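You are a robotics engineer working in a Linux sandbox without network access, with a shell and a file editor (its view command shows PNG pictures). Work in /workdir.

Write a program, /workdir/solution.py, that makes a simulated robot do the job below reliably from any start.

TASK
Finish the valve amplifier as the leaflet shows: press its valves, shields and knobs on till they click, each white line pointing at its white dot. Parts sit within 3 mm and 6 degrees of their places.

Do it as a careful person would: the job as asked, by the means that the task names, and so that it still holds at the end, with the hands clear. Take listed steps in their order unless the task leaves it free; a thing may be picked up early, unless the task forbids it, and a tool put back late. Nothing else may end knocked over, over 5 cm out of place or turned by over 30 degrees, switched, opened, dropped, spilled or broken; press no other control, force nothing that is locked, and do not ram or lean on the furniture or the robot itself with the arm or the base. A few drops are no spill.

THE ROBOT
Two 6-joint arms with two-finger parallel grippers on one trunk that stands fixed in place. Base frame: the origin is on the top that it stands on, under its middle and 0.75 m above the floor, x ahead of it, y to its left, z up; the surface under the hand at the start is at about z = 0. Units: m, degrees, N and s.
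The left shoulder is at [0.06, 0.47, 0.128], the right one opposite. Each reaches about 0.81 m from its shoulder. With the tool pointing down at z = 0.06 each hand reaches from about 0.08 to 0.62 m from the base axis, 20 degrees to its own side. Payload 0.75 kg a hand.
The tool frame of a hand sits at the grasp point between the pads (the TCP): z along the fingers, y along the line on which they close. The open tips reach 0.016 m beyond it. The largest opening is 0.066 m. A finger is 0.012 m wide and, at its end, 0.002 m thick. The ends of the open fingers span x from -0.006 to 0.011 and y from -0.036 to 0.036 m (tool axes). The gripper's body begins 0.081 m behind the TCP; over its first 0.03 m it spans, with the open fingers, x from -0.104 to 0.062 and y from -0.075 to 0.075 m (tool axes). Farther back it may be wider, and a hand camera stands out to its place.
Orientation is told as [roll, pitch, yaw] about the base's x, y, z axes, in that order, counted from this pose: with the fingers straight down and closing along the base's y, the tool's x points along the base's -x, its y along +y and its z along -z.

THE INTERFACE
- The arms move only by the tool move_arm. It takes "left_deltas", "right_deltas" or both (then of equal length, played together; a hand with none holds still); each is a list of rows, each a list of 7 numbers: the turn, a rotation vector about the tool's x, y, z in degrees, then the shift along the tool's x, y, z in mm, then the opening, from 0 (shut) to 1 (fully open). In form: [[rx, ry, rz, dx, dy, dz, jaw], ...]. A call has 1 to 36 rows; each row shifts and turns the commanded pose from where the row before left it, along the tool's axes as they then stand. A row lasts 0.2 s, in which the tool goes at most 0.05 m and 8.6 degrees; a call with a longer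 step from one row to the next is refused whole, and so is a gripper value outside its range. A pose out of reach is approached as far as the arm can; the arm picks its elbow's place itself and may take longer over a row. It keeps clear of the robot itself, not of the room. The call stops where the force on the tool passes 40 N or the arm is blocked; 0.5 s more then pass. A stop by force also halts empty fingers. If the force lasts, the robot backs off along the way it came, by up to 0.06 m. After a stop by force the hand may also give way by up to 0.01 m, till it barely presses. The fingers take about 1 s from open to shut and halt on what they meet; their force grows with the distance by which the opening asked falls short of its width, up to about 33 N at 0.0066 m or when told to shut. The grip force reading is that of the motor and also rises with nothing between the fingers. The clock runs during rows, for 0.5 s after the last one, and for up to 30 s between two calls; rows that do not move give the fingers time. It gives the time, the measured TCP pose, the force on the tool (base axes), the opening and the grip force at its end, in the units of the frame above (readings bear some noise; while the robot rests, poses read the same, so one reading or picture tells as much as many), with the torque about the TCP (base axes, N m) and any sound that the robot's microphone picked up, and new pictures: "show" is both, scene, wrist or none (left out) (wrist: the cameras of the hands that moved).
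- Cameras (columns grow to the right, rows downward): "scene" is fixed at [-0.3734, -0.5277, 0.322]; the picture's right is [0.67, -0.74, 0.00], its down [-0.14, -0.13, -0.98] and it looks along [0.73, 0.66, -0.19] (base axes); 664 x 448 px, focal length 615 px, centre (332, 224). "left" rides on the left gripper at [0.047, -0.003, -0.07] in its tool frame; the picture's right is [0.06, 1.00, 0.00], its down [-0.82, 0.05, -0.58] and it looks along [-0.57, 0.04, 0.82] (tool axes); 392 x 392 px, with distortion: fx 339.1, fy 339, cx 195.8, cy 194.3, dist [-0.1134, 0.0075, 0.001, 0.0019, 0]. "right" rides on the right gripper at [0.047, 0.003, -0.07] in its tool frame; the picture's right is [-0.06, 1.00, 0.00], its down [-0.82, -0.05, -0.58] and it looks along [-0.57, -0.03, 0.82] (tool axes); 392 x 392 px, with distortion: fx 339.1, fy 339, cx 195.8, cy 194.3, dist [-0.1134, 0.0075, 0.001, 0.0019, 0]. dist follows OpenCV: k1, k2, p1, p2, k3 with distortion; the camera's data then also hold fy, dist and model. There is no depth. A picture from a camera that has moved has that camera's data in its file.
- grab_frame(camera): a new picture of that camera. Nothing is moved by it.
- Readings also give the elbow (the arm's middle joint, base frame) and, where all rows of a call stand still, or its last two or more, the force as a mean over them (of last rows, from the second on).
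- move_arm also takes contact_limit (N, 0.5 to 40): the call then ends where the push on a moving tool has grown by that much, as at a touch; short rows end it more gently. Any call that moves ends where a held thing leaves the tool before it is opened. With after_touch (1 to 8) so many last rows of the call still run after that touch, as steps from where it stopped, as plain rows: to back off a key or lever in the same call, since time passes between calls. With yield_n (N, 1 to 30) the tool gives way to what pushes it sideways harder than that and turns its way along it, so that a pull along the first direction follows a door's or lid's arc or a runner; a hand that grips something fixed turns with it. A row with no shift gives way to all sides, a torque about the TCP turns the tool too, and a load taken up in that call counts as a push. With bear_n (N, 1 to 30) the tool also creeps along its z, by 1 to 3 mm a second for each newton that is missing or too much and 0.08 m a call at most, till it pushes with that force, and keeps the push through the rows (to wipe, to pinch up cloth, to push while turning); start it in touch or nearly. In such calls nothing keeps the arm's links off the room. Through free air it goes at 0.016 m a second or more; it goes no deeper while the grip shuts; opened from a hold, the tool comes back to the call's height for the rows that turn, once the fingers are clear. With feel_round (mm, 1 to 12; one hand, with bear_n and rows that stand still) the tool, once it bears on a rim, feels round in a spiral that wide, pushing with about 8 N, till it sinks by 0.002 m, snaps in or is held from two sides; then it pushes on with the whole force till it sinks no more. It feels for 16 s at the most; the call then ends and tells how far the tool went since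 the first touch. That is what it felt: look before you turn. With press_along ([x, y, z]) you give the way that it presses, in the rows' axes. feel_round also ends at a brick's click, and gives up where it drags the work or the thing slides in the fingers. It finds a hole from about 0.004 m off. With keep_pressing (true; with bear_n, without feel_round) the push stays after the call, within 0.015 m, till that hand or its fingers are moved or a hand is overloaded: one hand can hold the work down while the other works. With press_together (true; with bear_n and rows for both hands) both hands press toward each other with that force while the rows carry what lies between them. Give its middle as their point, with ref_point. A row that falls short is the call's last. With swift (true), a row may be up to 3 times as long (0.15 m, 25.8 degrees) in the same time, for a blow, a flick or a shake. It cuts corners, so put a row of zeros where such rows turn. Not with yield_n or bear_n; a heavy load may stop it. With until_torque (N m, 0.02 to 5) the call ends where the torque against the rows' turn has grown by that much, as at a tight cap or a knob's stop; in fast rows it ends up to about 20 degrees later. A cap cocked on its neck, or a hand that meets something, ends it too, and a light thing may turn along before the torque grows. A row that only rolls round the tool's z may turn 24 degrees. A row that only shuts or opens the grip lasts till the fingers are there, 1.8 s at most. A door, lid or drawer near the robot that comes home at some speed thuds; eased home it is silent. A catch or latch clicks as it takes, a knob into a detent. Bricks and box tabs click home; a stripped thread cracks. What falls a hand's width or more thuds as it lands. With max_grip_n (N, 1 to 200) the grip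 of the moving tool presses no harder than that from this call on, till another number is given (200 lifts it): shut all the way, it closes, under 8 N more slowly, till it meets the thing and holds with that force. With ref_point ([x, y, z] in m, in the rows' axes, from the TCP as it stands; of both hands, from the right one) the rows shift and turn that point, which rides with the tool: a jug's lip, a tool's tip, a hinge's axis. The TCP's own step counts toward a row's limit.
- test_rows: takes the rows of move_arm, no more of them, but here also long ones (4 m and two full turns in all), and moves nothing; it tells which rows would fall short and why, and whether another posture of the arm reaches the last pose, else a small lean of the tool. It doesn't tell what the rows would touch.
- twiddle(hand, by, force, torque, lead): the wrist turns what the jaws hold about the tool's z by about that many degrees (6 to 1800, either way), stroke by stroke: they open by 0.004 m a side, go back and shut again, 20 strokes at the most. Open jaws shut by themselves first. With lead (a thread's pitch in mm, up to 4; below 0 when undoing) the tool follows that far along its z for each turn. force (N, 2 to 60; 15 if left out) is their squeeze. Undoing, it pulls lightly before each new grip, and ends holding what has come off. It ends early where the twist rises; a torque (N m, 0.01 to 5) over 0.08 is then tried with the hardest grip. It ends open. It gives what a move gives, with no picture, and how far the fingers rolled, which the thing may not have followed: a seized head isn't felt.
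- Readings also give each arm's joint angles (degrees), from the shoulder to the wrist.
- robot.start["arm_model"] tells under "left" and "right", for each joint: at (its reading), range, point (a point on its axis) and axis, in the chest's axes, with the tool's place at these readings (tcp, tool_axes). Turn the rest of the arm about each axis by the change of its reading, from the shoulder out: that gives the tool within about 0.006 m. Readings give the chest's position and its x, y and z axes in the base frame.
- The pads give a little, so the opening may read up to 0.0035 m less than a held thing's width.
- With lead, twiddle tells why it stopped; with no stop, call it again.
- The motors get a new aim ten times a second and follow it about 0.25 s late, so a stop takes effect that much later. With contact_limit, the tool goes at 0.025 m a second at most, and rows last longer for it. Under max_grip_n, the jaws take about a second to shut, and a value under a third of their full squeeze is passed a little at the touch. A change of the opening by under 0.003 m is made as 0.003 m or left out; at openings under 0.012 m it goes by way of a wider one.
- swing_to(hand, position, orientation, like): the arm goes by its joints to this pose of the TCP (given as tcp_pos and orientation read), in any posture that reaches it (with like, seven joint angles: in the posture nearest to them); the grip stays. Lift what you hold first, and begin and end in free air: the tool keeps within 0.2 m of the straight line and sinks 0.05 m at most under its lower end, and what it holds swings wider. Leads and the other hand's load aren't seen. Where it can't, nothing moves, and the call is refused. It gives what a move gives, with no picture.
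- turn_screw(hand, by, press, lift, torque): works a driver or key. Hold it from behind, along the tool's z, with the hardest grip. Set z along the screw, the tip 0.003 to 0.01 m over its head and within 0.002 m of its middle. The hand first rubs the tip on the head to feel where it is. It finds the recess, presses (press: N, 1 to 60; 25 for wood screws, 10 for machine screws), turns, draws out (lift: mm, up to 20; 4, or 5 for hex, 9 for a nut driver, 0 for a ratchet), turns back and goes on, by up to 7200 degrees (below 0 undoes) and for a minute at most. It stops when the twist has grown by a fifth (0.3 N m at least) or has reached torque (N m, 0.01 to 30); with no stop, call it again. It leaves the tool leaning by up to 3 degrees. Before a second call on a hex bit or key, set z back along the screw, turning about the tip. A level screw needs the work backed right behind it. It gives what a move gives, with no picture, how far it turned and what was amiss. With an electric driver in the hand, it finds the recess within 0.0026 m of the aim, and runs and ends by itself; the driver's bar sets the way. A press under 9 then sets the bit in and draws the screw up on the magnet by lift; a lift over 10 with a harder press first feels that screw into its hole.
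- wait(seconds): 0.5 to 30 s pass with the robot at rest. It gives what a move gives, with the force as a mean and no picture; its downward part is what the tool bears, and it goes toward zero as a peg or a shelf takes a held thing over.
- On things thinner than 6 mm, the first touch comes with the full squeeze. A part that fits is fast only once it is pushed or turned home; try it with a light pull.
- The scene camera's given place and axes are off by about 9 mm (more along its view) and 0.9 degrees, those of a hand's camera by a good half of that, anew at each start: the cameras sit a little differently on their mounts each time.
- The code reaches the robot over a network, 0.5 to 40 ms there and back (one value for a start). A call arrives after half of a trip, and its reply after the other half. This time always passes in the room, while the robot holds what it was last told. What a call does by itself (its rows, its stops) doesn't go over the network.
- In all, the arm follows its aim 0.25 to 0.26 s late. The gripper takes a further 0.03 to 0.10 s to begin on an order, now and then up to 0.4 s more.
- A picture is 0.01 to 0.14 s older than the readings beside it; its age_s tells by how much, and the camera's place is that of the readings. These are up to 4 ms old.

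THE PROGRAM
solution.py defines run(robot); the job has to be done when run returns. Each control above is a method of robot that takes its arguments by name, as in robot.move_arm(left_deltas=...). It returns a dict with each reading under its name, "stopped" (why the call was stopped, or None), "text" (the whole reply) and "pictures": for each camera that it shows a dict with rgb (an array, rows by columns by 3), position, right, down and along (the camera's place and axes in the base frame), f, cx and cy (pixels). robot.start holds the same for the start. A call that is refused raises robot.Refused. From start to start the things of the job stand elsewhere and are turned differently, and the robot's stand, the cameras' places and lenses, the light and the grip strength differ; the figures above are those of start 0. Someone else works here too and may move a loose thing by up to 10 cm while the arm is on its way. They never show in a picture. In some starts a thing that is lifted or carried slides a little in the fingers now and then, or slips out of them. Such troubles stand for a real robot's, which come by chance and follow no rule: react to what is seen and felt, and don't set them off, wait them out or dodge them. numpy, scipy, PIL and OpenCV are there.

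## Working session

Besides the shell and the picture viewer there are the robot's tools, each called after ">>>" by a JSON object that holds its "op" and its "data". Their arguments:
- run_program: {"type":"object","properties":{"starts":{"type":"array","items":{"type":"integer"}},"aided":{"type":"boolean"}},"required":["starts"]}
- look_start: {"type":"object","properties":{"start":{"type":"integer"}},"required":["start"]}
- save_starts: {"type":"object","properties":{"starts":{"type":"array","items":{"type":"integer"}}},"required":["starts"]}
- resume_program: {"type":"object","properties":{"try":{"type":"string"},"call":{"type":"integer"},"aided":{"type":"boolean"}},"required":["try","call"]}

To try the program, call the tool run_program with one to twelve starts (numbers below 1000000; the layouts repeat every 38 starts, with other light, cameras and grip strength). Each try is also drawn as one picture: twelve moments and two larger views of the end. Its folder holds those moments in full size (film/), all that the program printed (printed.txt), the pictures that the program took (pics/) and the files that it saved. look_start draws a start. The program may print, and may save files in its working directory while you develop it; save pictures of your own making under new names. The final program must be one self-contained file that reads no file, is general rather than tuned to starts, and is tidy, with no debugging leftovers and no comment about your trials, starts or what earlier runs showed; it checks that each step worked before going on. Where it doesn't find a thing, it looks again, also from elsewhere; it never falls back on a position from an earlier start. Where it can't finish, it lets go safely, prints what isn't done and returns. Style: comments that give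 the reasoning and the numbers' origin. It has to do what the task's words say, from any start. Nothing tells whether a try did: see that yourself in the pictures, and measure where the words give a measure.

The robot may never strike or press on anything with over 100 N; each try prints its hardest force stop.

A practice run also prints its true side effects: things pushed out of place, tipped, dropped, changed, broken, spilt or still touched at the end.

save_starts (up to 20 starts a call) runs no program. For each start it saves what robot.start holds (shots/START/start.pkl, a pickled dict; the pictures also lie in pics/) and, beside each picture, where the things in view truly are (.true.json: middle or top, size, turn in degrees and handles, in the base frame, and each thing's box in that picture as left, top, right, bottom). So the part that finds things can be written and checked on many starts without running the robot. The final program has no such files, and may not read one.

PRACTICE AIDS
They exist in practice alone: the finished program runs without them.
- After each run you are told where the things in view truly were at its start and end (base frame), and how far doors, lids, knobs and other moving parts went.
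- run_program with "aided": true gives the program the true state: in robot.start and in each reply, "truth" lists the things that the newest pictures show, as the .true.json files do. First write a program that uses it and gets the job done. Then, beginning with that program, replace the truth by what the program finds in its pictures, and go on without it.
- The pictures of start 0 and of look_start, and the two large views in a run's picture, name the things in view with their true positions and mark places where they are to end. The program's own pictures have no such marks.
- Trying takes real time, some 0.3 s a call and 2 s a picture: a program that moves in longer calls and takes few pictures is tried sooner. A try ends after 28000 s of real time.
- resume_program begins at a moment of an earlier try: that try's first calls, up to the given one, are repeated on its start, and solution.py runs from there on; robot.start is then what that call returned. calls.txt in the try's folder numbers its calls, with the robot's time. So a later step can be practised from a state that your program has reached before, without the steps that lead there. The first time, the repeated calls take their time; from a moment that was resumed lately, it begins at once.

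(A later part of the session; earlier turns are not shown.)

```bash
cd /workdir && cat src/c_world.py; cat x_dev.py 2>/dev/null || cat src/x_dev.py
```

```text
# --------------------------------------------------------------------------- the things on the table

def outside_by(*excess):
    """The signed distance to a box, from how far a point exceeds it along each axis."""
    return np.sqrt(sum(np.maximum(over, 0) ** 2 for over in excess)) + np.minimum(np.max(excess, 0), 0)


class Box:
    """A box between two corners, given in mm in some frame."""

    def __init__(self, frame, low, high):
        self.pose, self.half = frame @ Pose(p=np.add(low, high) / 2 * MM), np.subtract(high, low) / 2 * MM

    def distance(self, points):
        return outside_by(*np.moveaxis(np.abs(self.pose.local(points)) - self.half, -1, 0))

    def depth(self, origin, rays):
        """How far along each ray the box is met; infinite where it is missed."""
        ends = [(side * self.half - self.pose.local(origin)) / (rays @ self.pose.R + 1e-12) for side in (-1, 1)]
        near, far = np.minimum(*ends).max(-1), np.maximum(*ends).min(-1)
        return np.where((near < far) & (near > 0), near, np.inf)


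class Stack:
    """Cylinders (from height, to height, radius), given in mm, round the z axis of some frame."""

    def __init__(self, frame, cylinders):
        self.pose, self.cylinders = frame, np.array(cylinders) * MM

    def distance(self, points):
        x, y, z = np.moveaxis(self.pose.local(points), -1, 0)
        out = np.sqrt(x * x + y * y)
        return np.min([outside_by(out - r, np.maximum(low - z, z - high)) for low, high, r in self.cylinders], axis=0)


class Scene:
    """What is known to stand on the table. Until the survey has shown better, everything far ahead counts
    as taken, and so does everything up to the height of the transformers and of standing valves."""

    def __init__(self, arms):
        # The trunk and the arms' feet, as large as test_rows shows them to be.
        self.robot = [Stack(Pose(), [(0, 600, 80)])]
        self.robot += [Stack(flat_pose(*arm.shoulder[:2], 0), [(0, 85, 122), (0, 160, 70)]) for arm in arms]
        self.clutter = [Box(Pose(), (-900, -900, 0), (900, 900, 125)), Box(Pose(), (460, -900, 0), (900, 900, 300))]
        self.surveyed = False
        self.amp = self.valve_board = self.knob_board = self.leaflet = None
        self.parts = []

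    def boxes(self):
        """The amplifier's case and transformers, and the two boards."""
        boxes = []
        if self.amp:
            boxes += [Box(self.amp, (-100, -90, 0), (100, 90, 50))]
            boxes += [Box(self.amp, (x - 5.5, -92, 0), (x + 5.5, 92, 52)) for x in (-105.5, 105.5)]
            boxes += [Box(self.amp, (x - 33, 42, 0), (x + 33, 83, 102)) for x in (-52, 52)]
        if self.valve_board:
            boxes += [Box(self.valve_board, (-62.5, -72.5, 0), (62.5, 72.5, 8)),
                      Box(self.valve_board, (-56, -65.5, 0), (56, 65.5, 23))]
        if self.knob_board:
            boxes += [Box(self.knob_board, (-65, -80, 0), (65, 80, 8))]
        if self.leaflet:
            boxes += [Box(self.leaflet @ Pose(turn(EX * -30 * DEG), (0, -98 * MM, 0)), (-210, 0, 0), (210, 150, 306))]
        return boxes

    def posts(self):
        """The amplifier's sockets and shafts."""
        places = [(xy, 15.5) for xy in SOCKETS] + [(xy, 3) for xy in SHAFTS] if self.amp else []
        return [Stack(self.amp @ flat_pose(*xy, 0), [(50, 64.5, radius)]) for xy, radius in places]

    def missing(self):
        return [kind for kind in (*VALVES, SHIELD, KNOB) if sum(part.kind is kind for part in self.parts) < kind.wanted]

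    def loose(self, kind):
        return [part for part in self.parts if part.kind is kind and not part.fitted]

    def fitted(self):
        return [part for part in self.parts if part.fitted]

    def on_amp(self, part):
        return np.all(np.abs(self.amp.local(part.pose.p)[:2]) < [111 * MM, 92 * MM])

    def fence(self):
        """Beyond the surveyed part of the table, other things count as standing everywhere."""
        self.clutter = [Box(Pose(), (640, -900, 0), (900, 900, 900))]
        for sign in (1, -1):
            edge = max([sign * self.amp.p[1] + 0.46] + [sign * part.pose.p[1] + 0.07 for part in self.parts]) / MM
            near, far = sorted([sign * edge, sign * 1000])
            self.clutter += [Box(Pose(), (-900, near, 0), (900, far, 80)), Box(Pose(), (430, near, 0), (900, far, 300))]

    def things(self, without=None):
        return self.boxes() + self.posts() + [part.solid() for part in self.parts if part is not without]

    def solids(self, without=None):
        """All that the arms have to keep clear of."""
        unknown = [] if self.surveyed else [Box(Pose(), (-900, -900, 0), (900, 900, 105))]
        return self.robot + self.clutter + unknown + self.things(without)


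def room(solids, points, ample=60 * MM):
    """The distance of each point from the table and from the nearest solid, true up to what is ample."""
    middle = points.reshape(-1, 3).mean(0)
    reach = np.linalg.norm(points - middle, axis=-1).max() + ample
    least = points[..., 2]
    for solid in solids:
        if solid.distance(middle) < reach:
            least = np.minimum(least, solid.distance(points))
    return least


# --------------------------------------------------------------------------- keeping clear

# A finger's cross-section as the other hand's camera shows it, in mm and tool axes: z, least and
# greatest x, and how far its inner and outer faces lie outside half the opening.
FINGER = np.array([(-70, -21, 19, 6.5, 28), (-48, -28, 28, 5, 28), (-38, -25, 21, 4.5, 26.5),
                   (-20, -18, 16, 3, 18.5), (0, -9, 12, 1, 9), (16, -3, 8, 0, 2.5)]) * MM
# Balls (x, y, z, radius) round the rail, the two cameras and the wrist.
HAND_BALLS = np.array([(x, y, -87, 20) for x in (-10, 12) for y in range(-60, 61, 20)]
                      + [(47, 0, -80, 16), (-48, 0, -116, 30), (-74, 0, -118, 32), (-98, 0, -112, 32),
                         (-8, 0, -128, 42), (-8, 0, -164, 46), (-8, 0, -200, 46)]) * MM
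LINK_RADIUS = 42 * MM
TRANSIT_ROOM = 15 * MM


def finger_skin():
    """Points on the finger that lies toward +y, at no opening; denser toward the tip."""
    points = []
    for z in np.array([16, 13, 9, 4, -2, -9, -17, -26, -37, -48, -60]) * MM:
        least, most, inner, outer = (np.interp(z, FINGER[:, 0], column) for column in FINGER[:, 1:].T)
        points += [(x, y, z) for x in np.linspace(least, most, 3 + int((most - least) / (11 * MM)))
                   for y in (inner, outer)]
        points += [(x, (inner + outer) / 2, z) for x in (least, most) if z < 0]
    return np.array(points)


FINGER_SKIN = finger_skin()


def fingers(opening):
    one = FINGER_SKIN + EY * opening / 2
    return np.vstack([one, one * [1, -1, 1]])


def hand_balls(opening, load=np.zeros((0, 4))):
    """The whole hand with its load as balls in the tool frame; the fingers' have no radius."""
    return np.vstack([np.c_[fingers(opening), np.zeros(2 * len(FINGER_SKIN))], HAND_BALLS, load])


def along(a, b, count):
    return np.linspace(a, b, count)


def own_room(arm, q, tools):
    """The room between the hand's body and the upper arm, for arrays of postures and their tool poses."""
    points = placed(tools, HAND_BALLS[:, :3]) - arm.shoulder
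    link = (arm.elbow(q) - arm.shoulder)[..., None, :]
    share = np.clip(np.sum(points * link, -1, keepdims=True) / (UPPER_ARM @ UPPER_ARM), 0, 1)
    return (np.linalg.norm(points - share * link, axis=-1) - HAND_BALLS[:, 3]).min(-1) - LINK_RADIUS - 8 * MM


def arm_rooms(solids, arm, q, balls):
    """The room that the hand and forearm have in a posture: from the arm's own links, the table and each solid."""
    elbow, wrist, tool = arm.links(q, arm.errors)
    forearm, front = along(elbow, wrist, 7), HAND_BALLS[:-3]
    own = np.linalg.norm((tool @ front[:, :3])[:, None] - forearm[:-1], axis=-1).min(1) - front[:, 3] - 0.6 * LINK_RADIUS
    points, radii = np.vstack([tool @ balls[:, :3], forearm]), np.r_[balls[:, 3], [LINK_RADIUS] * 7]
    gaps = np.array([points[:, 2]] + [solid.distance(points) for solid in solids]) - radii
    return np.r_[own.min(), own_room(arm, q, tool), gaps.min(1)]


def arm_solids(arm, q):
    """An arm as the other one has to avoid it."""
    elbow, wrist, tool = arm.links(q, arm.errors)
    links = [Stack(Pose(axes_from(b - a, EX), a), [(-45, 345, 45)]) for a, b in ((arm.shoulder, elbow), (elbow, wrist))]
    return links + [Box(tool, (-45, -62, -80), (65, 62, 18)), Box(tool, (-130, -80, -245), (65, 80, -65))]


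def find_route(solids, arm, start, goal, balls, rng):
    """Postures that lead from one to another in free air: straight if that is clear, else by way of
    raised ones. None if there is no such way."""
    ends = np.array([arm_rooms(solids, arm, q, balls) for q in (start, goal)])
    tips = [arm.tool(q).p for q in (start, goal)]

    def clear(a, b):
        for q in along(a, b, 2 + int(np.abs(b - a).max() / (3 * DEG)))[1:]:
            # From something that an end is itself close to, the room needed grows with the distance gone.
            gone = np.linalg.norm(arm.tool(q).p - tips, axis=1, keepdims=True)
            if np.any(arm_rooms(solids, arm, q, balls) < np.minimum((ends + 0.2 * gone - 2 * MM).min(0), TRANSIT_ROOM)):
                return False
        return True

    def raised(q, spread):
        """The hand rises as it is, or the whole arm does from the shoulder."""
        if rng.random() < 0.5:
            return arm.solve(arm.tool(q).nudged(np.r_[rng.normal(0, 8 * spread, 3), rng.normal([0, 0, 2 * spread], spread)]))
        return np.clip(q + rng.normal([0, -8 * spread, 0, 0, 0, 0], 3 * spread), *(JOINT_RANGE + [DEG, -DEG]).T)

    if clear(start, goal):
        return [goal]
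    for attempt in range(400):
        spread = 15 * MM + 0.15 * MM * attempt
        vias = [raised(q, spread) for q in ([(start + goal) / 2], [start, goal], [start], [goal])[attempt % 4]]
        if all(arm.reach(arm.tool(q)) is not None for q in vias):
            if all(clear(a, b) for a, b in zip([start] + vias, vias + [goal])):
                return vias + [goal]
    return None


def viewpoints(solids, arm, start, target, distances, slants, merit, rng):
    """Yields postures that show a target from the given range of distances and of angles off the
    vertical, best first by merit(directions to the eye, postures) less the joints' travel."""
    slant = rng.uniform(*slants, (2500, 1)) * DEG
    directions = np.sin(slant) * heading(rng.uniform(0, 7, len(slant))) + np.cos(slant) * UP
    eyes = target + directions * rng.uniform(*distances, slant.shape)
    postures = arm.solve(aimed(arm, eyes, target, rng.uniform(0, 7, len(slant))))
    usable = (range_left(postures) > 3 * DEG) & (np.abs(postures[:, 3]) < 115 * DEG)
    postures, directions = postures[usable], directions[usable]
    balls = hand_balls(FULL_OPENING)
    for q in postures[np.argsort(0.06 * np.abs(postures - start).max(1) - merit(directions, postures))]:
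        if arm_rooms(solids, arm, q, balls).min() > TRANSIT_ROOM:
            yield q


import sys,pickle,time,traceback,resource
np.set_printoptions(precision=2,suppress=True,linewidth=200)
NAMES={'short valve':'short valve','tall valve':'tall valve','shield':'valve shield','knob':'pointer knob'}
class Dev(Job):
    def __init__(s,robot):
        super().__init__(robot);s.V=[];s.L=[];s.T={};s.G=None;s.tag='cal';s.t0=time.process_time();s.truth=[];s.acc=[];s.nset=0
        look=s.driver.look
        def mylook(arm):
            v=look(arm);v.n=len(s.V);s.truth=s.driver.reply.get('truth',[])
            for t in s.truth:
                if t['name']=='valve amplifier': s.T['amp']=t
                if t['name'] in('valve amplifier','valve board','knob board','amplifier leaflet'):
                    u=s.U.setdefault(t['name'],t)
                    if np.linalg.norm(np.subtract(u['centre'],t['centre']))>.0025 or abs(u['yaw']-t['yaw'])>1.5: s.P('  MOVED',t['name'],np.subtract(t['centre'],u['centre'])/MM,t['yaw']-u['yaw']);s.U[t['name']]=t
            s.V.append(dict(side=v.arm.side,q=v.q,width=v.width,tag=s.tag,t=s.driver.reply['clock'],truth=[t for t in s.truth if t['name'] in NAMES.values() or 'board' in t['name'] or t['name']=='valve amplifier'],part=s.part and s.part.kind.name,held=s.part and (s.held.R,s.held.p),
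                 parts=[(p.kind.name,p.pose.R,p.pose.p) for p in s.scene.parts],
                 pic=dict(jpg=cv2.imencode('.jpg',v.rgb,[1,97,cv2.IMWRITE_JPEG_SAMPLING_FACTOR,cv2.IMWRITE_JPEG_SAMPLING_FACTOR_444])[1],f=v.focal[0],fy=v.focal[1],cx=v.centre[0],cy=v.centre[1],dist=v.dist)))
            return v
        s.driver.look=mylook;s.M=[];follow=s.driver.follow;s.f=open('log.txt','w')
        def myfollow(arm,path,**o):
            q0=s.driver.joints(arm);t0=s.driver.reply['clock'];ok=False
            try: follow(arm,path,**o);ok=True
            finally: s.M.append(dict(side=arm.side,q0=q0,path=np.array(path),trim=arm.trim.copy(),q1=s.driver.joints(arm),ok=ok,t0=t0,t1=s.driver.reply['clock'],who=sys._getframe(1).f_code.co_name,who2=sys._getframe(2).f_code.co_name,F=s.load(arm),held=s.part is not None,w=s.driver.width(arm)))
        s.driver.follow=myfollow;send=s.driver.send;receive=s.driver.receive
        def mysend(arm,*a,**o):
            try: send(arm,*a,**o)
            except Stopped as e:
                s.P('  STOP',[f.name for f in traceback.extract_stack()[-7:-1] if f.name not in('follow','myfollow','play')],str(e)[:110],(s.driver.joints(arm)/DEG).round(),arm.in_step);raise
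        s.driver.send=mysend
        def myreceive(r):
            receive(r);h=r.get('heard')
            if h:
                s.acc.append('<%s>'%h)
                if str(h)!='snap': s.P('  HEARD',h)
        s.driver.receive=myreceive;s.U={};tc=s.driver.take_command;s.tc=[]
        def mytc(arm):
            a=s.driver.tool(arm);t=s.driver.reply['clock'];tc(arm);d=a.gap(s.driver.tool(arm))[0]/MM;s.tc.append((d,s.driver.reply['clock']-t,arm.in_step))
            if d>3 or not arm.in_step: s.P('  RESYNC %.1f'%d,arm.in_step)
        s.driver.take_command=mytc
    def load(s,arm): return np.array(s.driver.reply.get(arm.side+'_mean force',s.driver.reply[arm.side+'_ft_force']))
    def P(s,*a): print('%4.0f %3d'%(s.driver.reply['clock'],len(s.V)),*a,flush=True,file=s.f)
    def cmp(s,kind,pose,line=True):
        T=[t for t in s.truth if t['name']==NAMES[kind.name]]
        if not T or s.G is None: return ''
        t=min(T,key=lambda t:np.linalg.norm(s.G@np.array(t['centre'])-pose.p));o='e%.1f,%.1f,%.1f t%.0f/%d'%(*((pose.p-s.G@np.array(t['centre']))/MM),np.arccos(pose.R[2,2].clip(-1,1))/DEG,t['tilt'])
        if line and t['tilt']<15 and kind is not SHIELD: o+=' y%.1f'%(wrapped(yaw_of(pose)-yaw_of(s.G)-(t['yaw']-(135 if kind is KNOB else 90))*DEG)/DEG)
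        return o
    def hl(s,tag):
        s.tag=tag;v=s.driver.look(s.arm);return '[%s w%.1f %s]'%(tag,v.width/MM,s.cmp(s.part.kind,v.tool@s.held))
    def calibrate_arms(s):
        super().calibrate_arms();t=s.T.get('amp');s.P('cal',s.scene.amp.p,'cpu %.0f'%(time.process_time()-s.t0))
        if t: s.G=s.scene.amp@flat_pose(*t['centre'][:2],t['yaw']*DEG).inv()
    def survey(s):
        s.tag='survey';super().survey();sc=s.scene;s.P('survey',[int(bool(x)) for x in(sc.leaflet,sc.valve_board,sc.knob_board)],' '.join('%s%.0f:%.2f'%(p.kind.name[:3],np.arccos(p.pose.R[2,2].clip(-1,1))/DEG,p.quality) for p in sc.parts if not p.fitted),'MISSING' if sc.missing() else '','cpu %.0f'%(time.process_time()-s.t0))
    def search(s,*a):
        s.tag='search';s.P('search');super().search(*a);s.P('searched',[k.name for k in s.scene.missing()])
    def examine(s,part):
        tag=s.tag;s.tag='examine';n=len(s.V);r=super().examine(part);s.tag=tag
        s.P('examine',part.kind.name,(part.pose.p/MM).round(),'n',len(s.V)-n,'q%.2f f%.0f'%(part.quality,getattr(part,'margin',0)),'l%.2f'%part.line[1] if getattr(part,'line',None) else '',s.cmp(part.kind,part.pose),'' if r else 'GONE');return r
    def press(s,tool):
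        super().press(tool);s.acc.append('d%s'%((s.driver.tool(s.arm).p-tool.p)/MM).round(1))
        if s.part: s.acc.append(s.hl('pressed'))
    def push_home(s,part):
        s.acc=[];h=np.nan
        try: h=super().push_home(part);return h
        finally: s.tag='pushed';s.driver.look(s.arm);s.P('   push',part.kind.name,s.arm.side,' '.join(s.acc),'h%.1f'%(h/MM),s.cmp(part.kind,part.pose));s.acc=[]
    def grasp(s,*a):
        s.tag='closed';super().grasp(*a);s.acc.append('[closed w%.1f %s]'%(s.sight.view.width/MM,s.cmp(s.part.kind,s.sight.view.tool@s.held)))
    def take(s,*a):
        s.tag='pre';s.acc=[]
        try: super().take(*a)
        finally: s.P('  ',' '.join(s.acc))
    def watch(s,line):
        s.tag='line' if line else 'hover';r=super().watch(line)
        if not line: s.acc.append('[hover %s]'%s.cmp(s.part.kind,s.driver.tool(s.arm)@s.held,False))
        return r
    def follow_amp(s):
        s.tag='amp';a=s.scene.amp;super().follow_amp()
        if a is not s.scene.amp: s.P('AMP SHIFT',np.array(a.gap(s.scene.amp))/[MM,DEG])
    def follow_board(s):
        s.tag='board';a=s.scene.valve_board;super().follow_board();b=s.scene.valve_board;t=[t for t in s.truth if t['name']=='valve board']
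        s.P('board',(b.p-a.p)[:2]/MM,'e',(b.p-s.G@np.array(t[0]['centre']))[:2]/MM if t and s.G else '')
    def line_miss(s,k):
        s.tag='knob';s.acc=[];m=super().line_miss(k);s.P('knob miss %.1f'%(m/DEG),*s.acc,s.cmp(KNOB,k.pose));s.acc=[];return m
    def release(s,*a):
        if s.tag!='pressed': s.acc.append(s.hl('down'))
        super().release(*a)
    def put(s,place,*a):
        part=s.part;s.acc=[];s.tag='put';n=s.driver.snaps
        try: super().put(place,*a)
        finally: s.P('  ',' '.join(s.acc));s.acc=[]
        s.tag='after';s.driver.look(s.arm);s.P('  put',s.cmp(part.kind,part.pose,place.final),'CLICKED' if s.driver.snaps>n else '')
    def note(s,w,*a):
        if w=='plan':
            p=a[0];g=p.grip
            s.P('plan',p.part.kind.name,'NONE' if g is None else '%s c%.1f r%.1f h%.0f b%.0f p%.0f roll%.0f g%.1f > %s %s'%(p.arm.side,p.cost,p.room/MM,(g[0]+p.part.kind.length/2)/MM,g[1]/MM,g[2]/DEG,g[3]/DEG,g[4]/MM,'GOAL' if p.place.final else 'UP' if p.place.pose.R[2,2]>.9 else 'LIE',(p.place.pose.p/MM).round()),'cpu %.0f'%(time.process_time()-s.t0))
        elif w=='pre': s.acc.append('pre%.2f'%a[0])
        elif w=='low': s.acc.append('%.0f:%.1f'%(a[0]/MM,a[1]/MM))
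        elif w=='press': s.acc.append('F%d:%.0f'%(a[0],s.load(s.arm)[2]))
        elif w=='line': s.acc.append('[L%.1f c%.2f %s]'%(a[1]/DEG,a[2],s.cmp(s.part.kind,a[0].tool@s.held)))
        elif w=='slid': s.acc.append('SLID%s,%.0f'%(((s.held.p-a[0].p)/MM).round(1),s.held.gap(a[0])[1]/DEG))
        elif w=='knob': s.acc+=['%.1f/%.2f'%(x/DEG,c) for x,c in a[0][1:]]
        elif w=='amp': s.P('amp',np.array(a[0])/[MM,DEG] if a[0] else 'UNSEEN')
        else:
            s.P(w,*a);s.nset+=1
            if not isinstance(a[0],Setback): s.P('Traceback',traceback.format_exc()[-700:])
            if s.nset>7 or s.driver.reply['clock']>5500: raise RuntimeError('too many setbacks')
    def dump(s):
        sc=s.scene;f=lambda p:p and (p.R,p.p)
        pickle.dump(dict(arms={a.side:dict(a.__dict__,command=None,nominal_mount=f(a.nominal_mount)) for a in s.arms},amp=f(sc.amp),G=f(s.G),V=s.V,M=s.M,flats=[f(p) for p in(sc.valve_board,sc.knob_board,sc.leaflet)]),open('log.pkl','wb'))
def run(robot):
    j=Dev(robot)
    try: j.work()
    except Exception: j.P(traceback.format_exc()[-700:])
    j.finish();j.P('END',len(j.to_do()),'sync',np.mean(j.tc,0),np.max(j.tc,0));j.dump();print('END fitted',len(j.scene.fitted()),'cpu %.0f'%(time.process_time()-j.t0),'MB',resource.getrusage(0).ru_maxrss//1024)
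```

```bash
cd /workdir && cat src/d_find.py
```

```text
# --------------------------------------------------------------------------- finding things by their outlines

FLAT_SIZE, FLAT_FOCAL = 432, 340.0
RED, BLACK, GLINT = range(3)


def ramp(x, low, high):
    return np.clip((x - low) / (high - low), 0, 1)


def blur(image, pixels):
    return cv2.GaussianBlur(np.float32(image), (0, 0), pixels)


def slopes(image):
    return [cv2.Scharr(image, -1, *order, scale=1 / 32) for order in ((1, 0), (0, 1))]


def packed(*layers):
    """Maps are kept as whole thousandths, which halves the memory that they take."""
    return (np.dstack(layers) * 1000).astype(np.int16)


def unpacked(values):
    return values * np.float32(0.001)


class Evidence:
    """What a view says of outlines, in a picture without distortion. `edges` holds their direction at twice
    its angle, with a strength relative to the surroundings so that light and shade count alike. `cues` holds
    how red, black and glinting it is, and `depth` how far off a known thing bars the sight."""

    def __init__(self, view, screens):
        self.view, self.camera = view, view.camera
        rays = square(FLAT_SIZE, 1 / FLAT_FOCAL) + UP
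        uv = view.project(rays, Pose()).astype(np.float32)
        picture = np.log(cv2.remap(view.rgb, uv, None, cv2.INTER_CUBIC, borderMode=cv2.BORDER_REPLICATE) + np.float32(20))
        smooth = blur(picture, 0.7)
        gx, gy = slopes(smooth)
        (gxx, gxy), (_, gyy) = slopes(gx), slopes(gy)
        # With the curvature added, a thin line answers in its middle, as a step does.
        xx, yy, xy = gx * gx + gxx * gxx + gxy * gxy, gy * gy + gyy * gyy + gxy * gxy, gx * gy + gxy * (gxx + gyy)
        power, lines = (xx + yy).mean(-1), np.dstack([(xx - yy).mean(-1), 2 * xy.mean(-1)])
        # Slopes under 0.015 a pixel are grain.
        self.edges = packed(lines / (0.5 * power + blur(power, 3) + 0.015 ** 2)[..., None])

        depth = np.full((FLAT_SIZE // 3,) * 2, 9.0)
        for screen in screens:
            depth = np.minimum(depth, screen.depth(self.camera.p, rays[1::3, 1::3] @ self.camera.R.T))
        depth = cv2.resize(depth, (FLAT_SIZE,) * 2, interpolation=cv2.INTER_NEAREST) * view.inside(uv, 3)
        for sign in (1, -1):
            corners = np.array([[(x, sign * (view.width / 2 + y), z) for x in (least, most) for y in (inner, outer)]
                                for z, least, most, inner, outer in FINGER[2:]])
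            for piece in zip(corners, corners[1:]):
                hull = cv2.convexHull(self.pixels(view.tool @ np.vstack(piece)).astype(np.int32))
                cv2.fillConvexPoly(depth, hull, 0)
                cv2.polylines(depth, [hull], True, 0, 8)
        self.depth = packed(depth)

        # Pins, mica and the chrome cap glint: they have strong edges in more than one direction.
        glint = np.sqrt(np.maximum(blur(power, 4) - np.linalg.norm(blur(lines, 4), axis=-1), 0) / 2)
        light = smooth.max(-1)
        self.cues = packed(ramp(smooth[..., 0] - smooth[..., 1], 0.35, 0.7),
                           ramp(np.percentile(light[depth > 0], 70) - light, 0.3, 0.8), ramp(glint, 0.025, 0.065))
        # Green and blue tell white from the red base as well as from the black one.
        self.white = packed(picture[..., 1:].mean(-1))[..., 0]

    def pixels(self, points):
        P = self.camera.local(points)
        return P[..., :2] / np.maximum(P[..., 2:], 1e-3) * FLAT_FOCAL + (FLAT_SIZE - 1) / 2

    def at(self, layers, points):
        return unpacked(sample(layers, self.pixels(points)))

    def shows(self, points, depth=None):
        free = self.at((self.depth if depth is None else depth)[..., 0], points)
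        return free > np.abs(self.camera.local(points)[..., 2] - 3 * MM)

    def uncovered(self, others):
        """Where in the picture there is none of the other parts."""
        free = np.ones(self.white.shape, np.uint8)
        for part in others:
            if self.camera.local(part.pose.p)[2] > part.kind.length:
                cv2.fillConvexPoly(free, cv2.convexHull(self.pixels(part.pose @ part.kind.skin).astype(np.int32)), 0)
        return cv2.erode(free, None)[..., None]

    def widened(self, pixels, others, with_cues=True):
        """Edges with depth, and cues. They are spread out, for poses that are still some pixels off, and lack
        what other parts account for."""
        free = self.uncovered(others)
        edges = self.edges * free
        if pixels > 0.5:
            edges = blur(edges, pixels) * np.float32(np.hypot(1, pixels / 1.1))
            edges /= np.maximum(unpacked(cv2.magnitude(*cv2.split(edges))), 1)[..., None]
        cues = blur(self.cues * free, max(pixels, 1)).astype(np.int16) if with_cues else None
        return np.dstack([edges.astype(np.int16), self.depth]), cues


def pieces(corners, length=4.5):
    """Cuts a line through corners (mm) into pieces of about a length."""
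    corners = np.asarray(corners, float)
    runs = [along(a, b, 2 + int(np.linalg.norm(b - a) / length)) for a, b in zip(corners, corners[1:])]
    return np.vstack([np.stack([run[:-1], run[1:]], 1) for run in runs])


def ring(x, y, z, radius):
    angles = np.linspace(0, 2 * np.pi, 1 + 2 * max(4, int(0.7 * radius)))
    return pieces(np.c_[x + radius * np.cos(angles), y + radius * np.sin(angles), z + 0 * angles], 99)


def oblong(x, y, z):
    return pieces([(-x, -y, z), (x, -y, z), (x, y, z), (-x, y, z), (-x, -y, z)], 6)


class Shape:
    """An outline that can be laid over pictures. Its pose is a middle and a direction: for the things that
    lie flat on the table that of their x axis. `strength` is how well each piece shows as a rule."""

    free, spots = np.array([1, 1, 0]), ()

    def __init__(self, lines, strength=0.7):
        self.lines, self.strength = lines * MM, np.full(len(lines), strength, np.float32)
        self.lever = np.linalg.norm(self.lines, axis=-1).mean()
        # The pieces' weights for each 5 degrees of the eye's elevation.
        self.weights = np.tile(self.strength, (37, 1))

    def frames(self, directions, to_eye):
        up = np.broadcast_to(UP, directions.shape)
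        return np.stack([directions, np.cross(up, directions), up], -1)

    def score(self, camera, maps, middles, directions, stride):
        """For each pose: the length of outline, in pixels, that a view bears out less half of what it should,
        and the length that it can see. Rough poses are tried with every few pieces, and more leniently."""
        to_eye = unit(camera.p - middles)
        frames = self.frames(directions, to_eye)
        elevation = np.arcsin(np.sum(frames[..., 2] * to_eye, -1).clip(-1, 1)) / DEG
        seen_as = np.concatenate([camera.R.T @ frames, camera.local(middles)[..., None]], -1).astype(np.float32)

        def project(points):
            x, y, z = seen_as.transpose(1, 0, 2) @ np.c_[points, np.ones(len(points))].T.astype(np.float32)
            z = np.maximum(z, 10 * MM)
            return x / z * FLAT_FOCAL + (FLAT_SIZE - 1) / 2, y / z * FLAT_FOCAL + (FLAT_SIZE - 1) / 2, z

        def read(layers, u, v):
            return [unpacked(layer) for layer in cv2.split(cv2.remap(layers, u, v, cv2.INTER_LINEAR))]

        (u0, v0, z), (u1, v1, _) = project(self.lines[::stride, 0]), project(self.lines[::stride, 1])
        du, dv = u1 - u0, v1 - v0
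        straight, slanted, depth = read(maps[0], (u0 + u1) / 2, (v0 + v1) / 2)
        length = np.sqrt(du * du + dv * dv) + 1e-6
        edge = np.maximum((straight * (dv * dv - du * du) - 2 * slanted * du * dv) / (length * length), -0.3)
        weight = self.weights[np.round(elevation / 5).astype(int) + 18, ::stride] * length * (depth > z - 5 * MM)
        gain = stride * np.sum(weight * (edge - self.strength[::stride] / (1 + stride)), 1)
        seen = stride * weight.sum(1)
        if len(self.spots):
            cue, worth, steepest = self.spots[:, 3:].T
            u, v, z = project(self.spots[:, :3])
            weight = worth * MM * FLAT_FOCAL / z * (read(maps[0], u, v)[2] > z - 5 * MM) * (elevation[:, None] < steepest)
            gain += np.sum(weight * (np.choose(cue.astype(int), read(maps[1], u, v)) - 0.55), 1)
            seen += weight.sum(1)
        return gain, seen


class Kind(Shape):
    """A kind of part: a solid of revolution, given in mm from its foot. Its direction is that of its axis, and
    its outline's x faces the eye.
    body: cylinders (from height, to height, radius) that the hand has to respect
    holds: where it may be pinched (from height, to height, cost)
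    opaque: frusta (height, radius, height, radius) that hide what lies behind them
    flanks: frusta with a strength
    rims: (height, radius, strength)
    grain: (from height, to height, radius, strength) where shading and highlights run along the axis
    spots: (x, y, height, cue, worth in mm of outline, greatest elevation from which it shows)
    line: the white line's ends (radius, height, radius, height) and its width"""

    free = np.ones(3)

    def __init__(self, name, wanted, body, holds, opaque, flanks, rims, grain, spots=(), line=None):
        length = body[-1][1]
        self.name, self.wanted, self.holds = name, wanted, holds
        self.length, self.radius = length * MM, max(radius for _, _, radius in body) * MM
        self.body = np.array(body) - [length / 2, length / 2, 0]
        self.skin = np.vstack([ring(0, 0, h, r)[:, 0] for low, high, r in self.body
                               for h in np.linspace(low, high, 2 + int((high - low) / 10))]) * MM
        groups = [(pieces([(0, sign * r0, h0), (0, sign * r1, h1)]), strength)
                  for h0, r0, h1, r1, strength in flanks for sign in (1, -1)]
        groups += [(ring(0, 0, h, r), strength) for h, r, strength in rims]
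        low, high, radius, strength = grain
        groups += [(pieces(radius * heading(angle * DEG) + np.outer([low, high], UP), 9), strength)
                   for angle in (-42, -13, 13, 42)]
        lines = np.vstack([group for group, _ in groups])
        super().__init__(lines - UP * length / 2, [strength for group, strength in groups for _ in group])
        self.spots = np.array([(x * MM, y * MM, (h - length / 2) * MM, *rest) for x, y, h, *rest in spots])
        if line:
            r0, h0, r1, h1, width = np.array(line) * MM
            self.line, self.line_width = along(EX * r0 + UP * h0, EX * r1 + UP * h1, 10) - UP * self.length / 2, width
            self.line_faces = UP if h0 == h1 else EX
        _, slope, rise = unit(lines[:, 1] - lines[:, 0]).T
        for weights, elevation in zip(self.weights, np.arange(-90, 91, 5) * DEG):
            sight = np.array([np.cos(elevation), 0, np.sin(elevation)])
            x, y, z = np.moveaxis(lines[:, :1] + np.arange(1, length)[:, None] * sight, -1, 0)
            for h0, r0, h1, r1 in opaque:
                inside = (z > h0 + 0.5) & (z < h1 - 0.5) & (np.hypot(x, y) < np.interp(z, (h0, h1), (r0, r1)) - 0.7)
                weights[inside.any(1)] = 0
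            # A cone's flank is its outline only when seen from the side, and the same goes for the grain.
            weights[(rise > 0.1) & (np.abs(slope * sight[2]) > 0.3)] = 0
            weights[(rise > 0.1) & (lines[:, 0, 0] * abs(sight[2]) > 0.75 * lines[:, 0, 0])] = 0

    def frames(self, directions, to_eye):
        across = unit(np.cross(directions, to_eye))
        return np.stack([np.cross(across, directions), across, directions], -1)


def valve(name, length, base, mica, colour, worth):
    """From the foot up: spigot and pins, the base, glass with two mica discs, and a chrome cap."""
    socle, cone = (13, 14.9, base, 14.9), (length - 9.6, 12.5, length, 3.9)
    return Kind(name, 2,
                body=[(0, 13, 4), (13, base, 14.7), (base, length - 8, 13.8), (length - 8, length - 4, 8.5),
                      (length - 4, length, 4)],
                holds=[(base + 5, length - 14, 0), (16, base - 3, 0.5), (4, 9, 6)],
                opaque=[(0, 4, 13, 4), socle, (mica, 5, length - 20, 5), (length - 16, 11.5, *cone[:2]), cone],
                flanks=[(*socle, 0.8), (2, 9.4, 11, 9.4, 0.5), (2, 3.5, 11, 3.5, 0.5),
                        (base + 2, 14.1, length - 10, 14.1, 0.4), (*cone, 0.3)],
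                rims=[(13.5, 14.7, 0.65), (base, 14.9, 0.5), (mica, 12.2, 0.75), (length - 21, 12.1, 0.4),
                      (length - 16.3, 12.6, 0.45), (*cone[:2], 0.4), (*cone[2:], 0.35)],
                grain=(mica + 3, length - 23, 14, 0.36),
                spots=[(0, 0, length - 13, GLINT, 25, 91), (0, 0, 7, GLINT, 25, 30), (0, 0, mica - 2, GLINT, 12, 50)]
                + [(x, y, (13 + base) / 2, colour, worth, 68) for x, y in ((14, 0), (11, -9), (11, 9))],
                line=(15, 16, 15, base - 3, 3.1))


# All measures below were taken from hand camera pictures of the things in known places.
SHORT, TALL = VALVES = valve("short valve", 69, 30.3, 38.4, RED, 18), valve("tall valve", 95, 33.3, 42, BLACK, 3)
SHIELD = Kind("shield", 2, body=[(0, 76, 18.2)], holds=[(20, 64, 0)], opaque=[(0, 18, 76, 18)],
              flanks=[(2, 18, 74, 18, 0.85)], rims=[(0.3, 18.1, 0.7), (76, 16.9, 0.7), (76, 8.7, 0.7)],
              grain=(6, 70, 18, 0.36))
KNOB = Kind("knob", 3, body=[(0, 2.6, 11.7), (2.6, 18, 10.3)], holds=[(8, 12, 0)],
            opaque=[(0, 11.8, 2.6, 11.8), (0, 10.3, 17.5, 10.3)],
            flanks=[(0, 11.9, 2.6, 11.9, 0.7), (4, 10.4, 17, 10.4, 0.8)],
            rims=[(0.3, 11.9, 0.7), (17.8, 10.1, 0.6)], grain=(5.5, 15, 10.3, 0.36),
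            spots=[(0, 0, 9, BLACK, 12, 91), (0, -6, 9, BLACK, 10, 91), (0, 6, 9, BLACK, 10, 91)],
            line=(1.5, 18, 9, 18, 2.6))

FOAM_TOP = 23.5 * MM
HOLES = np.array([(x, y) for x in (-31, 31) for y in (-35, 35)]) * MM
VALVE_BOARD = Shape(np.vstack([oblong(56, 65.5, 23), oblong(62.5, 72.5, 8)] + [ring(*hole / MM, 23, 5.5) for hole in HOLES]))
KNOB_BOARD = Shape(oblong(65, 80, 8))
# The amplifier's deck, its wooden cheeks and the tops of its transformers.
AMPLIFIER = Shape(np.vstack([oblong(100, 90, 50.7), oblong(111, 92, 52)] + [oblong(33, 20, 102) + (x, 63, 0) for x in (-52, 52)]))
# The leaflet's edge and the frames of its pictures, as (across, up the sheet); it leans back by 30 degrees.
LEAFLET = Shape(np.vstack([pieces([(u, w / 2 - 98, w * 0.866) for u, w in line], 14) for line in (
    [(-210, 7), (210, 7), (210, 305), (-210, 305), (-210, 7)], [(-201, 145), (201, 145)],
    [(-201, 13), (201, 13), (201, 275), (-201, 275), (-201, 13)], [(-100.5, 13), (-100.5, 275)])]), 0.5)


def total_score(shape, evidences, maps, middles, directions, stride=1):
    gain, seen = np.zeros((2, len(middles)))
    for evidence, picture in zip(evidences, maps):
        x, y, z = evidence.camera.local(middles).T
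        near = np.flatnonzero(np.maximum(np.abs(x), np.abs(y)) < 0.6 * z + 1.5 * shape.lever)
        for chunk in np.array_split(near, len(near) // 700 + 1) if len(near) else []:
            more = shape.score(evidence.camera, picture, middles[chunk], directions[chunk], stride)
            gain[chunk] += more[0]
            seen[chunk] += more[1]
    return gain, seen


def distinct(gain, middles, directions, lever, apart, count):
    """The indices of the best poses that are not the same pose over again."""
    keys, kept = np.c_[middles, directions * lever], []
    left = np.argsort(-gain)[:200 * count]
    while len(left) and len(kept) < count:
        kept.append(left[0])
        left = left[np.sum((keys[left] - keys[left[0]]) ** 2, axis=1) > apart ** 2]
    return kept


def fit(shape, evidences, middles, directions, doubt, rng, count, others=()):
    """Climbs from rough poses, each within `doubt` of the truth if it is the right one, by random steps on
    ever sharper edges, and drops the poorer ones on the way. Gives (gain, seen, middle, direction), best first."""
    while True:
        maps = [e.widened(0.55 * doubt * FLAT_FOCAL / max(e.camera.p[2] - middles[0, 2], 0.15), others, len(shape.spots))
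                for e in evidences]
        stride = 3 if doubt > 3 * MM else 2 if doubt > 1.5 * MM else 1
        gain, seen = total_score(shape, evidences, maps, middles, directions, stride)
        kept = distinct(gain, middles, directions, shape.lever, 1.5 * doubt + 2 * MM, count)
        middles, directions, each = middles[kept], directions[kept], np.arange(len(kept))
        if doubt < 0.2 * MM:
            return list(zip(gain[kept], seen[kept], middles, directions))
        tries = int(np.clip(1000 / len(kept), 16, 120))
        for size in doubt * np.array([0.6, 0.45, 0.3]):
            steps = rng.normal(0, size, (2, len(kept), tries, 3)) * shape.free
            steps[:, :, 0] = 0
            moved, turned = middles[:, None] + steps[0], unit(directions[:, None] + steps[1] / shape.lever)
            gain, _ = total_score(shape, evidences, maps, moved.reshape(-1, 3), turned.reshape(-1, 3), stride)
            best = gain.reshape(len(kept), tries).argmax(1)
            middles, directions = moved[each, best], turned[each, best]
        doubt, count, maps = doubt / 2, max(count // 2, min(count, 4)), None


def find_flat(shape, evidences, low, high, yaws, rng):
    """The pose of a thing that lies flat somewhere between two corners, or None."""
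    count = int(np.prod(np.subtract(high, low)) * np.ptp(yaws) * shape.lever / (7 * MM) ** 3)
    middles = np.c_[rng.uniform(low, high, (count, 2)), np.zeros(count)]
    gain, seen, middle, direction = fit(shape, evidences, middles, heading(rng.uniform(*yaws, count)), 6 * MM, rng, 60)[0]
    return Pose(axes_from(UP, direction), middle) if gain > 0.02 * max(seen, 2500) else None


class Part:
    """A loose or fitted part. Its pose lies at its middle, z along its axis and, once `lined`, x toward its
    white line. `quality` tells how well the pictures bear that out; `fitted` is the step that it has fulfilled."""

    def __init__(self, kind, middle, axis):
        self.kind, self.pose = kind, Pose(axes_from(axis, EX), middle)
        self.lined, self.fitted, self.quality = False, None, 0.0

    def solid(self):
        return Stack(self.pose, self.kind.body)

    def upright(self):
        return self.pose.R[2, 2] > np.cos(12 * DEG)

    def rests(self, scene, play=4.5 * MM):
        """Whether it touches something without being inside it. A spigot may be in a hole, a knob on a shaft."""
        points = np.vstack([self.kind.skin, -UP * self.kind.length / 2])
        gaps = room(scene.things(self), self.pose @ points, 10 * MM)
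        return gaps.min() < play and gaps[np.hypot(*points[:, :2].T) > 5 * MM].min() > -play - 0.5 * MM


def resting_poses(kind, evidences, scene, low, high, rng):
    """Random poses in which a part might lie, stand or lean between two corners, whose heights are those
    of the ground. Its first spot is put only where the views agree on that spot's cue."""
    ahead = kind.spots[0, 2] if len(kind.spots) else 0
    least, most = np.add(low, UP * 6 * MM), np.add(high, UP * (kind.length / 2 + ahead + 5 * MM))
    places = rng.uniform(least, most, (int(np.prod(most - least) / (4.5 * MM) ** 3), 3))
    if len(kind.spots):
        cue, shown = np.zeros((2, len(places)))
        for evidence in evidences:
            layer = (evidence.cues * evidence.uncovered(scene.parts))[..., int(kind.spots[0, 3])]
            shows = evidence.shows(places)
            cue += shows * evidence.at(blur(layer, 3), places)
            shown += shows
        places = places[np.argsort((0.5 - cue) / (shown + 1))[:3000]]
    places = places[room(scene.things(), places) > 0.5 * kind.radius]
    count = 150000 if len(kind.spots) else 300000
    mode = rng.choice(3, count, p=[0.5, 0.1, 0.4])
    rise = np.choose(mode, [rng.normal(0, 0.06, count), rng.choice([1, 1, -1], count), rng.uniform(-0.4, 1, count)])
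    level = np.sqrt(1 - rise ** 2)
    directions = heading(rng.uniform(0, 2 * np.pi, count)) * level[:, None] + rise[:, None] * UP
    middles = rng.choice(places, count) + rng.normal(0, 1.5 * MM, (count, 3)) - ahead * directions
    lowest = middles[:, 2] - np.abs(rise) * kind.length / 2 - level * kind.radius
    kept = (lowest > low[2] - 8 * MM) & (lowest < high[2] + 5 * MM)
    return middles[kept], directions[kept]


def find_parts(kinds, evidences, scene, low, high, rng):
    """Adds missing parts to the scene, the surest first, since each then accounts for what it covers."""
    while set(kinds) & set(scene.missing()):
        known, pool = len(scene.parts), []
        for kind in kinds:
            if kind in scene.missing():
                poses = resting_poses(kind, evidences, scene, low, high, rng)
                pool += [Part(kind, *found[2:]) for found in fit(kind, evidences, *poses, 5 * MM, rng, 400, scene.parts)]
        while True:
            maps = [evidence.widened(0, scene.parts) for evidence in evidences]
            scores = [(*np.ravel(total_score(part.kind, evidences, maps, part.pose.p[None], part.pose.R[None, :, 2])), part)
                      for part in pool if part.kind in scene.missing() and part.rests(scene)]
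            gain, seen, part = max(scores, key=lambda score: score[0], default=(0, 1, None))
            if gain < max(40, 0.04 * seen):
                break
            part.quality = gain / seen
            scene.parts.append(part)
        if len(scene.parts) == known:
            break


def aligned(kind, pose, evidence, reach, others=()):
    """The pose shifted across the line of sight so that it suits one view best, and how well it then does."""
    for step, pixels in ((reach / 8, 1), (reach / 40, 0)):
        middles = pose.p + square(17, step).reshape(-1, 3) @ axes_from(pose.p - evidence.camera.p, EX).T
        directions = np.tile(pose.R[:, 2], (len(middles), 1))
        gain, seen = total_score(kind, [evidence], [evidence.widened(pixels, others)], middles, directions)
        best = np.argmax(gain - np.linalg.norm(middles - pose.p, axis=1) / MM)
        pose = Pose(pose.R, middles[best])
    return pose, gain[best] / (seen[best] + 30)


def line_contrast(kind, pose, evidence, angles, offset=0.0, others=()):
    """For the white line turned to each angle about the pose's z: how well a view shows both of its edges,
    and the share of it that is in sight."""
    axes = pose.R @ turns(UP, angles)
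    middles, across = pose.p + np.einsum("aij,kj->aki", axes, kind.line + EY * offset), axes[:, None, :, 1]
    sight = unit(evidence.camera.p - middles)
    shows = evidence.shows(middles, evidence.depth * evidence.uncovered(others))
    shows &= np.sum(sight * (axes @ kind.line_faces)[:, None], -1) > 0.12
    shows &= np.abs(np.sum(sight * across, -1)) < 0.8
    blurred = 1.2 * evidence.view.pixel_size(pose.p)
    steps = [evidence.at(evidence.white, middles + side * across * (kind.line_width / 2 - blurred))
             - evidence.at(evidence.white, middles + side * across * (kind.line_width / 2 + blurred)) for side in (1, -1)]
    contrast = np.sqrt(np.sqrt(np.maximum(steps[0], 0) * np.maximum(steps[1], 0)))
    return (contrast * shows).sum(1) / np.maximum(shows.sum(1), 3), shows.mean(1)


def summit(angles, values):
    """The middle of the highest peak."""
    offsets = wrapped(angles - angles[values.argmax()])
    weights = np.maximum(values - 0.8 * values.max(), 1e-9) * (np.abs(offsets) < 15 * DEG)
    return angles[values.argmax()] + weights @ offsets / weights.sum()


def find_line(kind, pose, evidences, others):
    """Looks all round a part for its white line, which unlike a highlight stays put from view to view.
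    Gives the line's angle about the pose's z, and by how much it outdoes anything else."""
    angles, total, views = np.arange(360) * DEG, 0, 0
    for evidence in evidences:
        contrast, share = line_contrast(kind, aligned(kind, pose, evidence, 1.5 * MM, others)[0], evidence, angles, 0, others)
        total, views = total + contrast * np.minimum(2 * share, 1), views + np.minimum(2 * share, 1)
    clarity = total / (views + 0.5)
    return summit(angles, clarity), clarity.max() - np.roll(clarity, -clarity.argmax())[25:-25].max()


def line_turn(kind, pose, evidence, others=()):
    """By how much a part's line is turned from the pose's x in one close view, and how well it shows.
    A knob's line tells that by its own direction, wherever its middle may be."""
    angles = np.arange(-32, 32.1, 0.5) * DEG
    offsets = np.arange(-2, 2.1, 0.1) * MM if kind is KNOB else [0]
    contrast = np.max([line_contrast(kind, pose, evidence, angles, offset, others)[0] for offset in offsets], 0)
    return summit(angles, contrast ** 4), contrast.max()


def slide_between(kind, held, before, after, rng):
    """How a part has slid between the pads from one picture to another, in the tool frame; None if it hasn't.
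    The camera rides with the part, so the part's edges stay on the same pixels unless it slides."""
    strong = (before.depth[::2, ::2, 0] > 0) & (np.linalg.norm(unpacked(before.edges[::2, ::2]), axis=-1) > 0.35)
    rays = (square(FLAT_SIZE, 1 / FLAT_FOCAL) + UP)[::2, ::2][strong]
    # Each edge is taken to lie where its ray comes closest to the part or meets it, in glass 4 mm farther in.
    points = before.view.arm.mount() @ (rays[:, None] * np.arange(40, 190, 1.5)[:, None] * MM)
    gaps = np.maximum(Stack(held, kind.body).distance(points), -(4 if kind in VALVES else 0.5) * MM)
    own = np.flatnonzero(gaps.min(1) < 0.7 * MM)
    if len(own) < 50:
        return None
    own = own[::len(own) // 900 + 1]
    points, edges = points[own, gaps[own].argmin(1)], unpacked(before.edges[::2, ::2][strong][own])

    def same_edges(slides, pixels):
        found = after.at(after.widened(pixels, (), False)[0], placed(after.view.tool @ slides, points))
        return np.mean(np.sum(found[..., :2] * edges, -1) * (found[..., 2] > 0), 1)

    def outline(slides, pixels):
        poses = after.view.tool @ slides @ held
        gain, seen = total_score(kind, [after], [after.widened(pixels, ())], poses.p, poses.R[:, :, 2])
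        return gain / (seen + 100)

    # One picture hardly tells depth, so slides downward, as that was then or is now, count as the likeliest.
    ways = np.array([5 * before.view.tool.R[2], 5 * after.view.tool.R[2], 1.2 * EX, 1.2 * UP]) * [MM, 0, MM]
    axis = held.R[:, 2]
    pinch = held.p + axis * np.clip((UP * 9 * MM - held.p) @ axis, -kind.length / 2, kind.length / 2)

    def best_slide(score):
        """The slide with the best score, that score, and the score of no slide. Plain shifts and plain turns
        are tried much farther out than mixed ones."""
        shifts, tilts = square(31, 1.2).reshape(-1, 3), np.arange(-6, 6, 0.2)
        best, seeds = np.vstack([np.pad(shifts, ((0, 0), (2, 0))), np.outer(tilts, np.eye(5)[4])]), np.zeros((1, 5))
        for pixels, size in ((4, 1.2), (2.5, 0.5), (1.5, 0.2), (0.8, 0.08)):
            tried = np.vstack([np.zeros(5), best, rng.choice(seeds, 1500) + rng.normal(0, size, (1500, 5))])
            R = turns(EY, tried[:, 4] * 8 * DEG)
            slides = Pose(R, pinch - R @ pinch + tried[:, :4] @ ways)
            match = score(slides, pixels)
            order = np.argsort(0.07 * np.tanh(np.linalg.norm(tried, axis=1) / 3.5) - match)
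            best = seeds = tried[order[:30]]
        return slides[order[0]], match[order[0]], match[0]

    # The edges of a part that is where it was match by 0.13 to 0.4.
    slide, match, unmoved = best_slide(same_edges)
    if match > max(1.3 * unmoved, 0.13):
        return slide
    # One that has gone far looks so different that only its outline, the coarser guide, can be followed.
    if unmoved < 0.04:
        slide, match, unmoved = best_slide(outline)
        if match > unmoved + 0.1:
            return slide
    return None


def refit(part, evidences, others, rng):
    """Fits a part anew, either way round, and looks for its line. True if the views leave no doubt."""
    kind = part.kind

    def near(middle, axis, spread):
        middles = middle + rng.normal(0, spread, (2000, 3))
        directions = unit(axis + rng.normal(0, 2 * spread / kind.lever, (2000, 3)))
        return fit(kind, evidences, middles, directions, 3 * MM, rng, 24, others)[0]

    first = near(part.pose.p, part.pose.R[:, 2], 4 * MM)
    (gain, seen, middle, axis), (second, *_) = sorted([first, near(first[2], -first[3], 2 * MM)], key=lambda found: -found[0])
    # What nearly stands does stand: at a slant it would fall.
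    part.pose, part.quality = Pose(axes_from(UP if axis[2] > np.cos(6 * DEG) else axis, EX), middle), gain / (seen + 100)
    part.margin, part.line = gain - second, None  # DEV
    if kind is SHIELD or not part.upright():
        return gain - second > 40
    angle, clarity = find_line(kind, part.pose, evidences, others)
    part.line = angle, clarity  # DEV
    part.pose, part.lined = part.pose @ Pose(turn(UP * angle)), clarity > 0.2
    return part.lined
```

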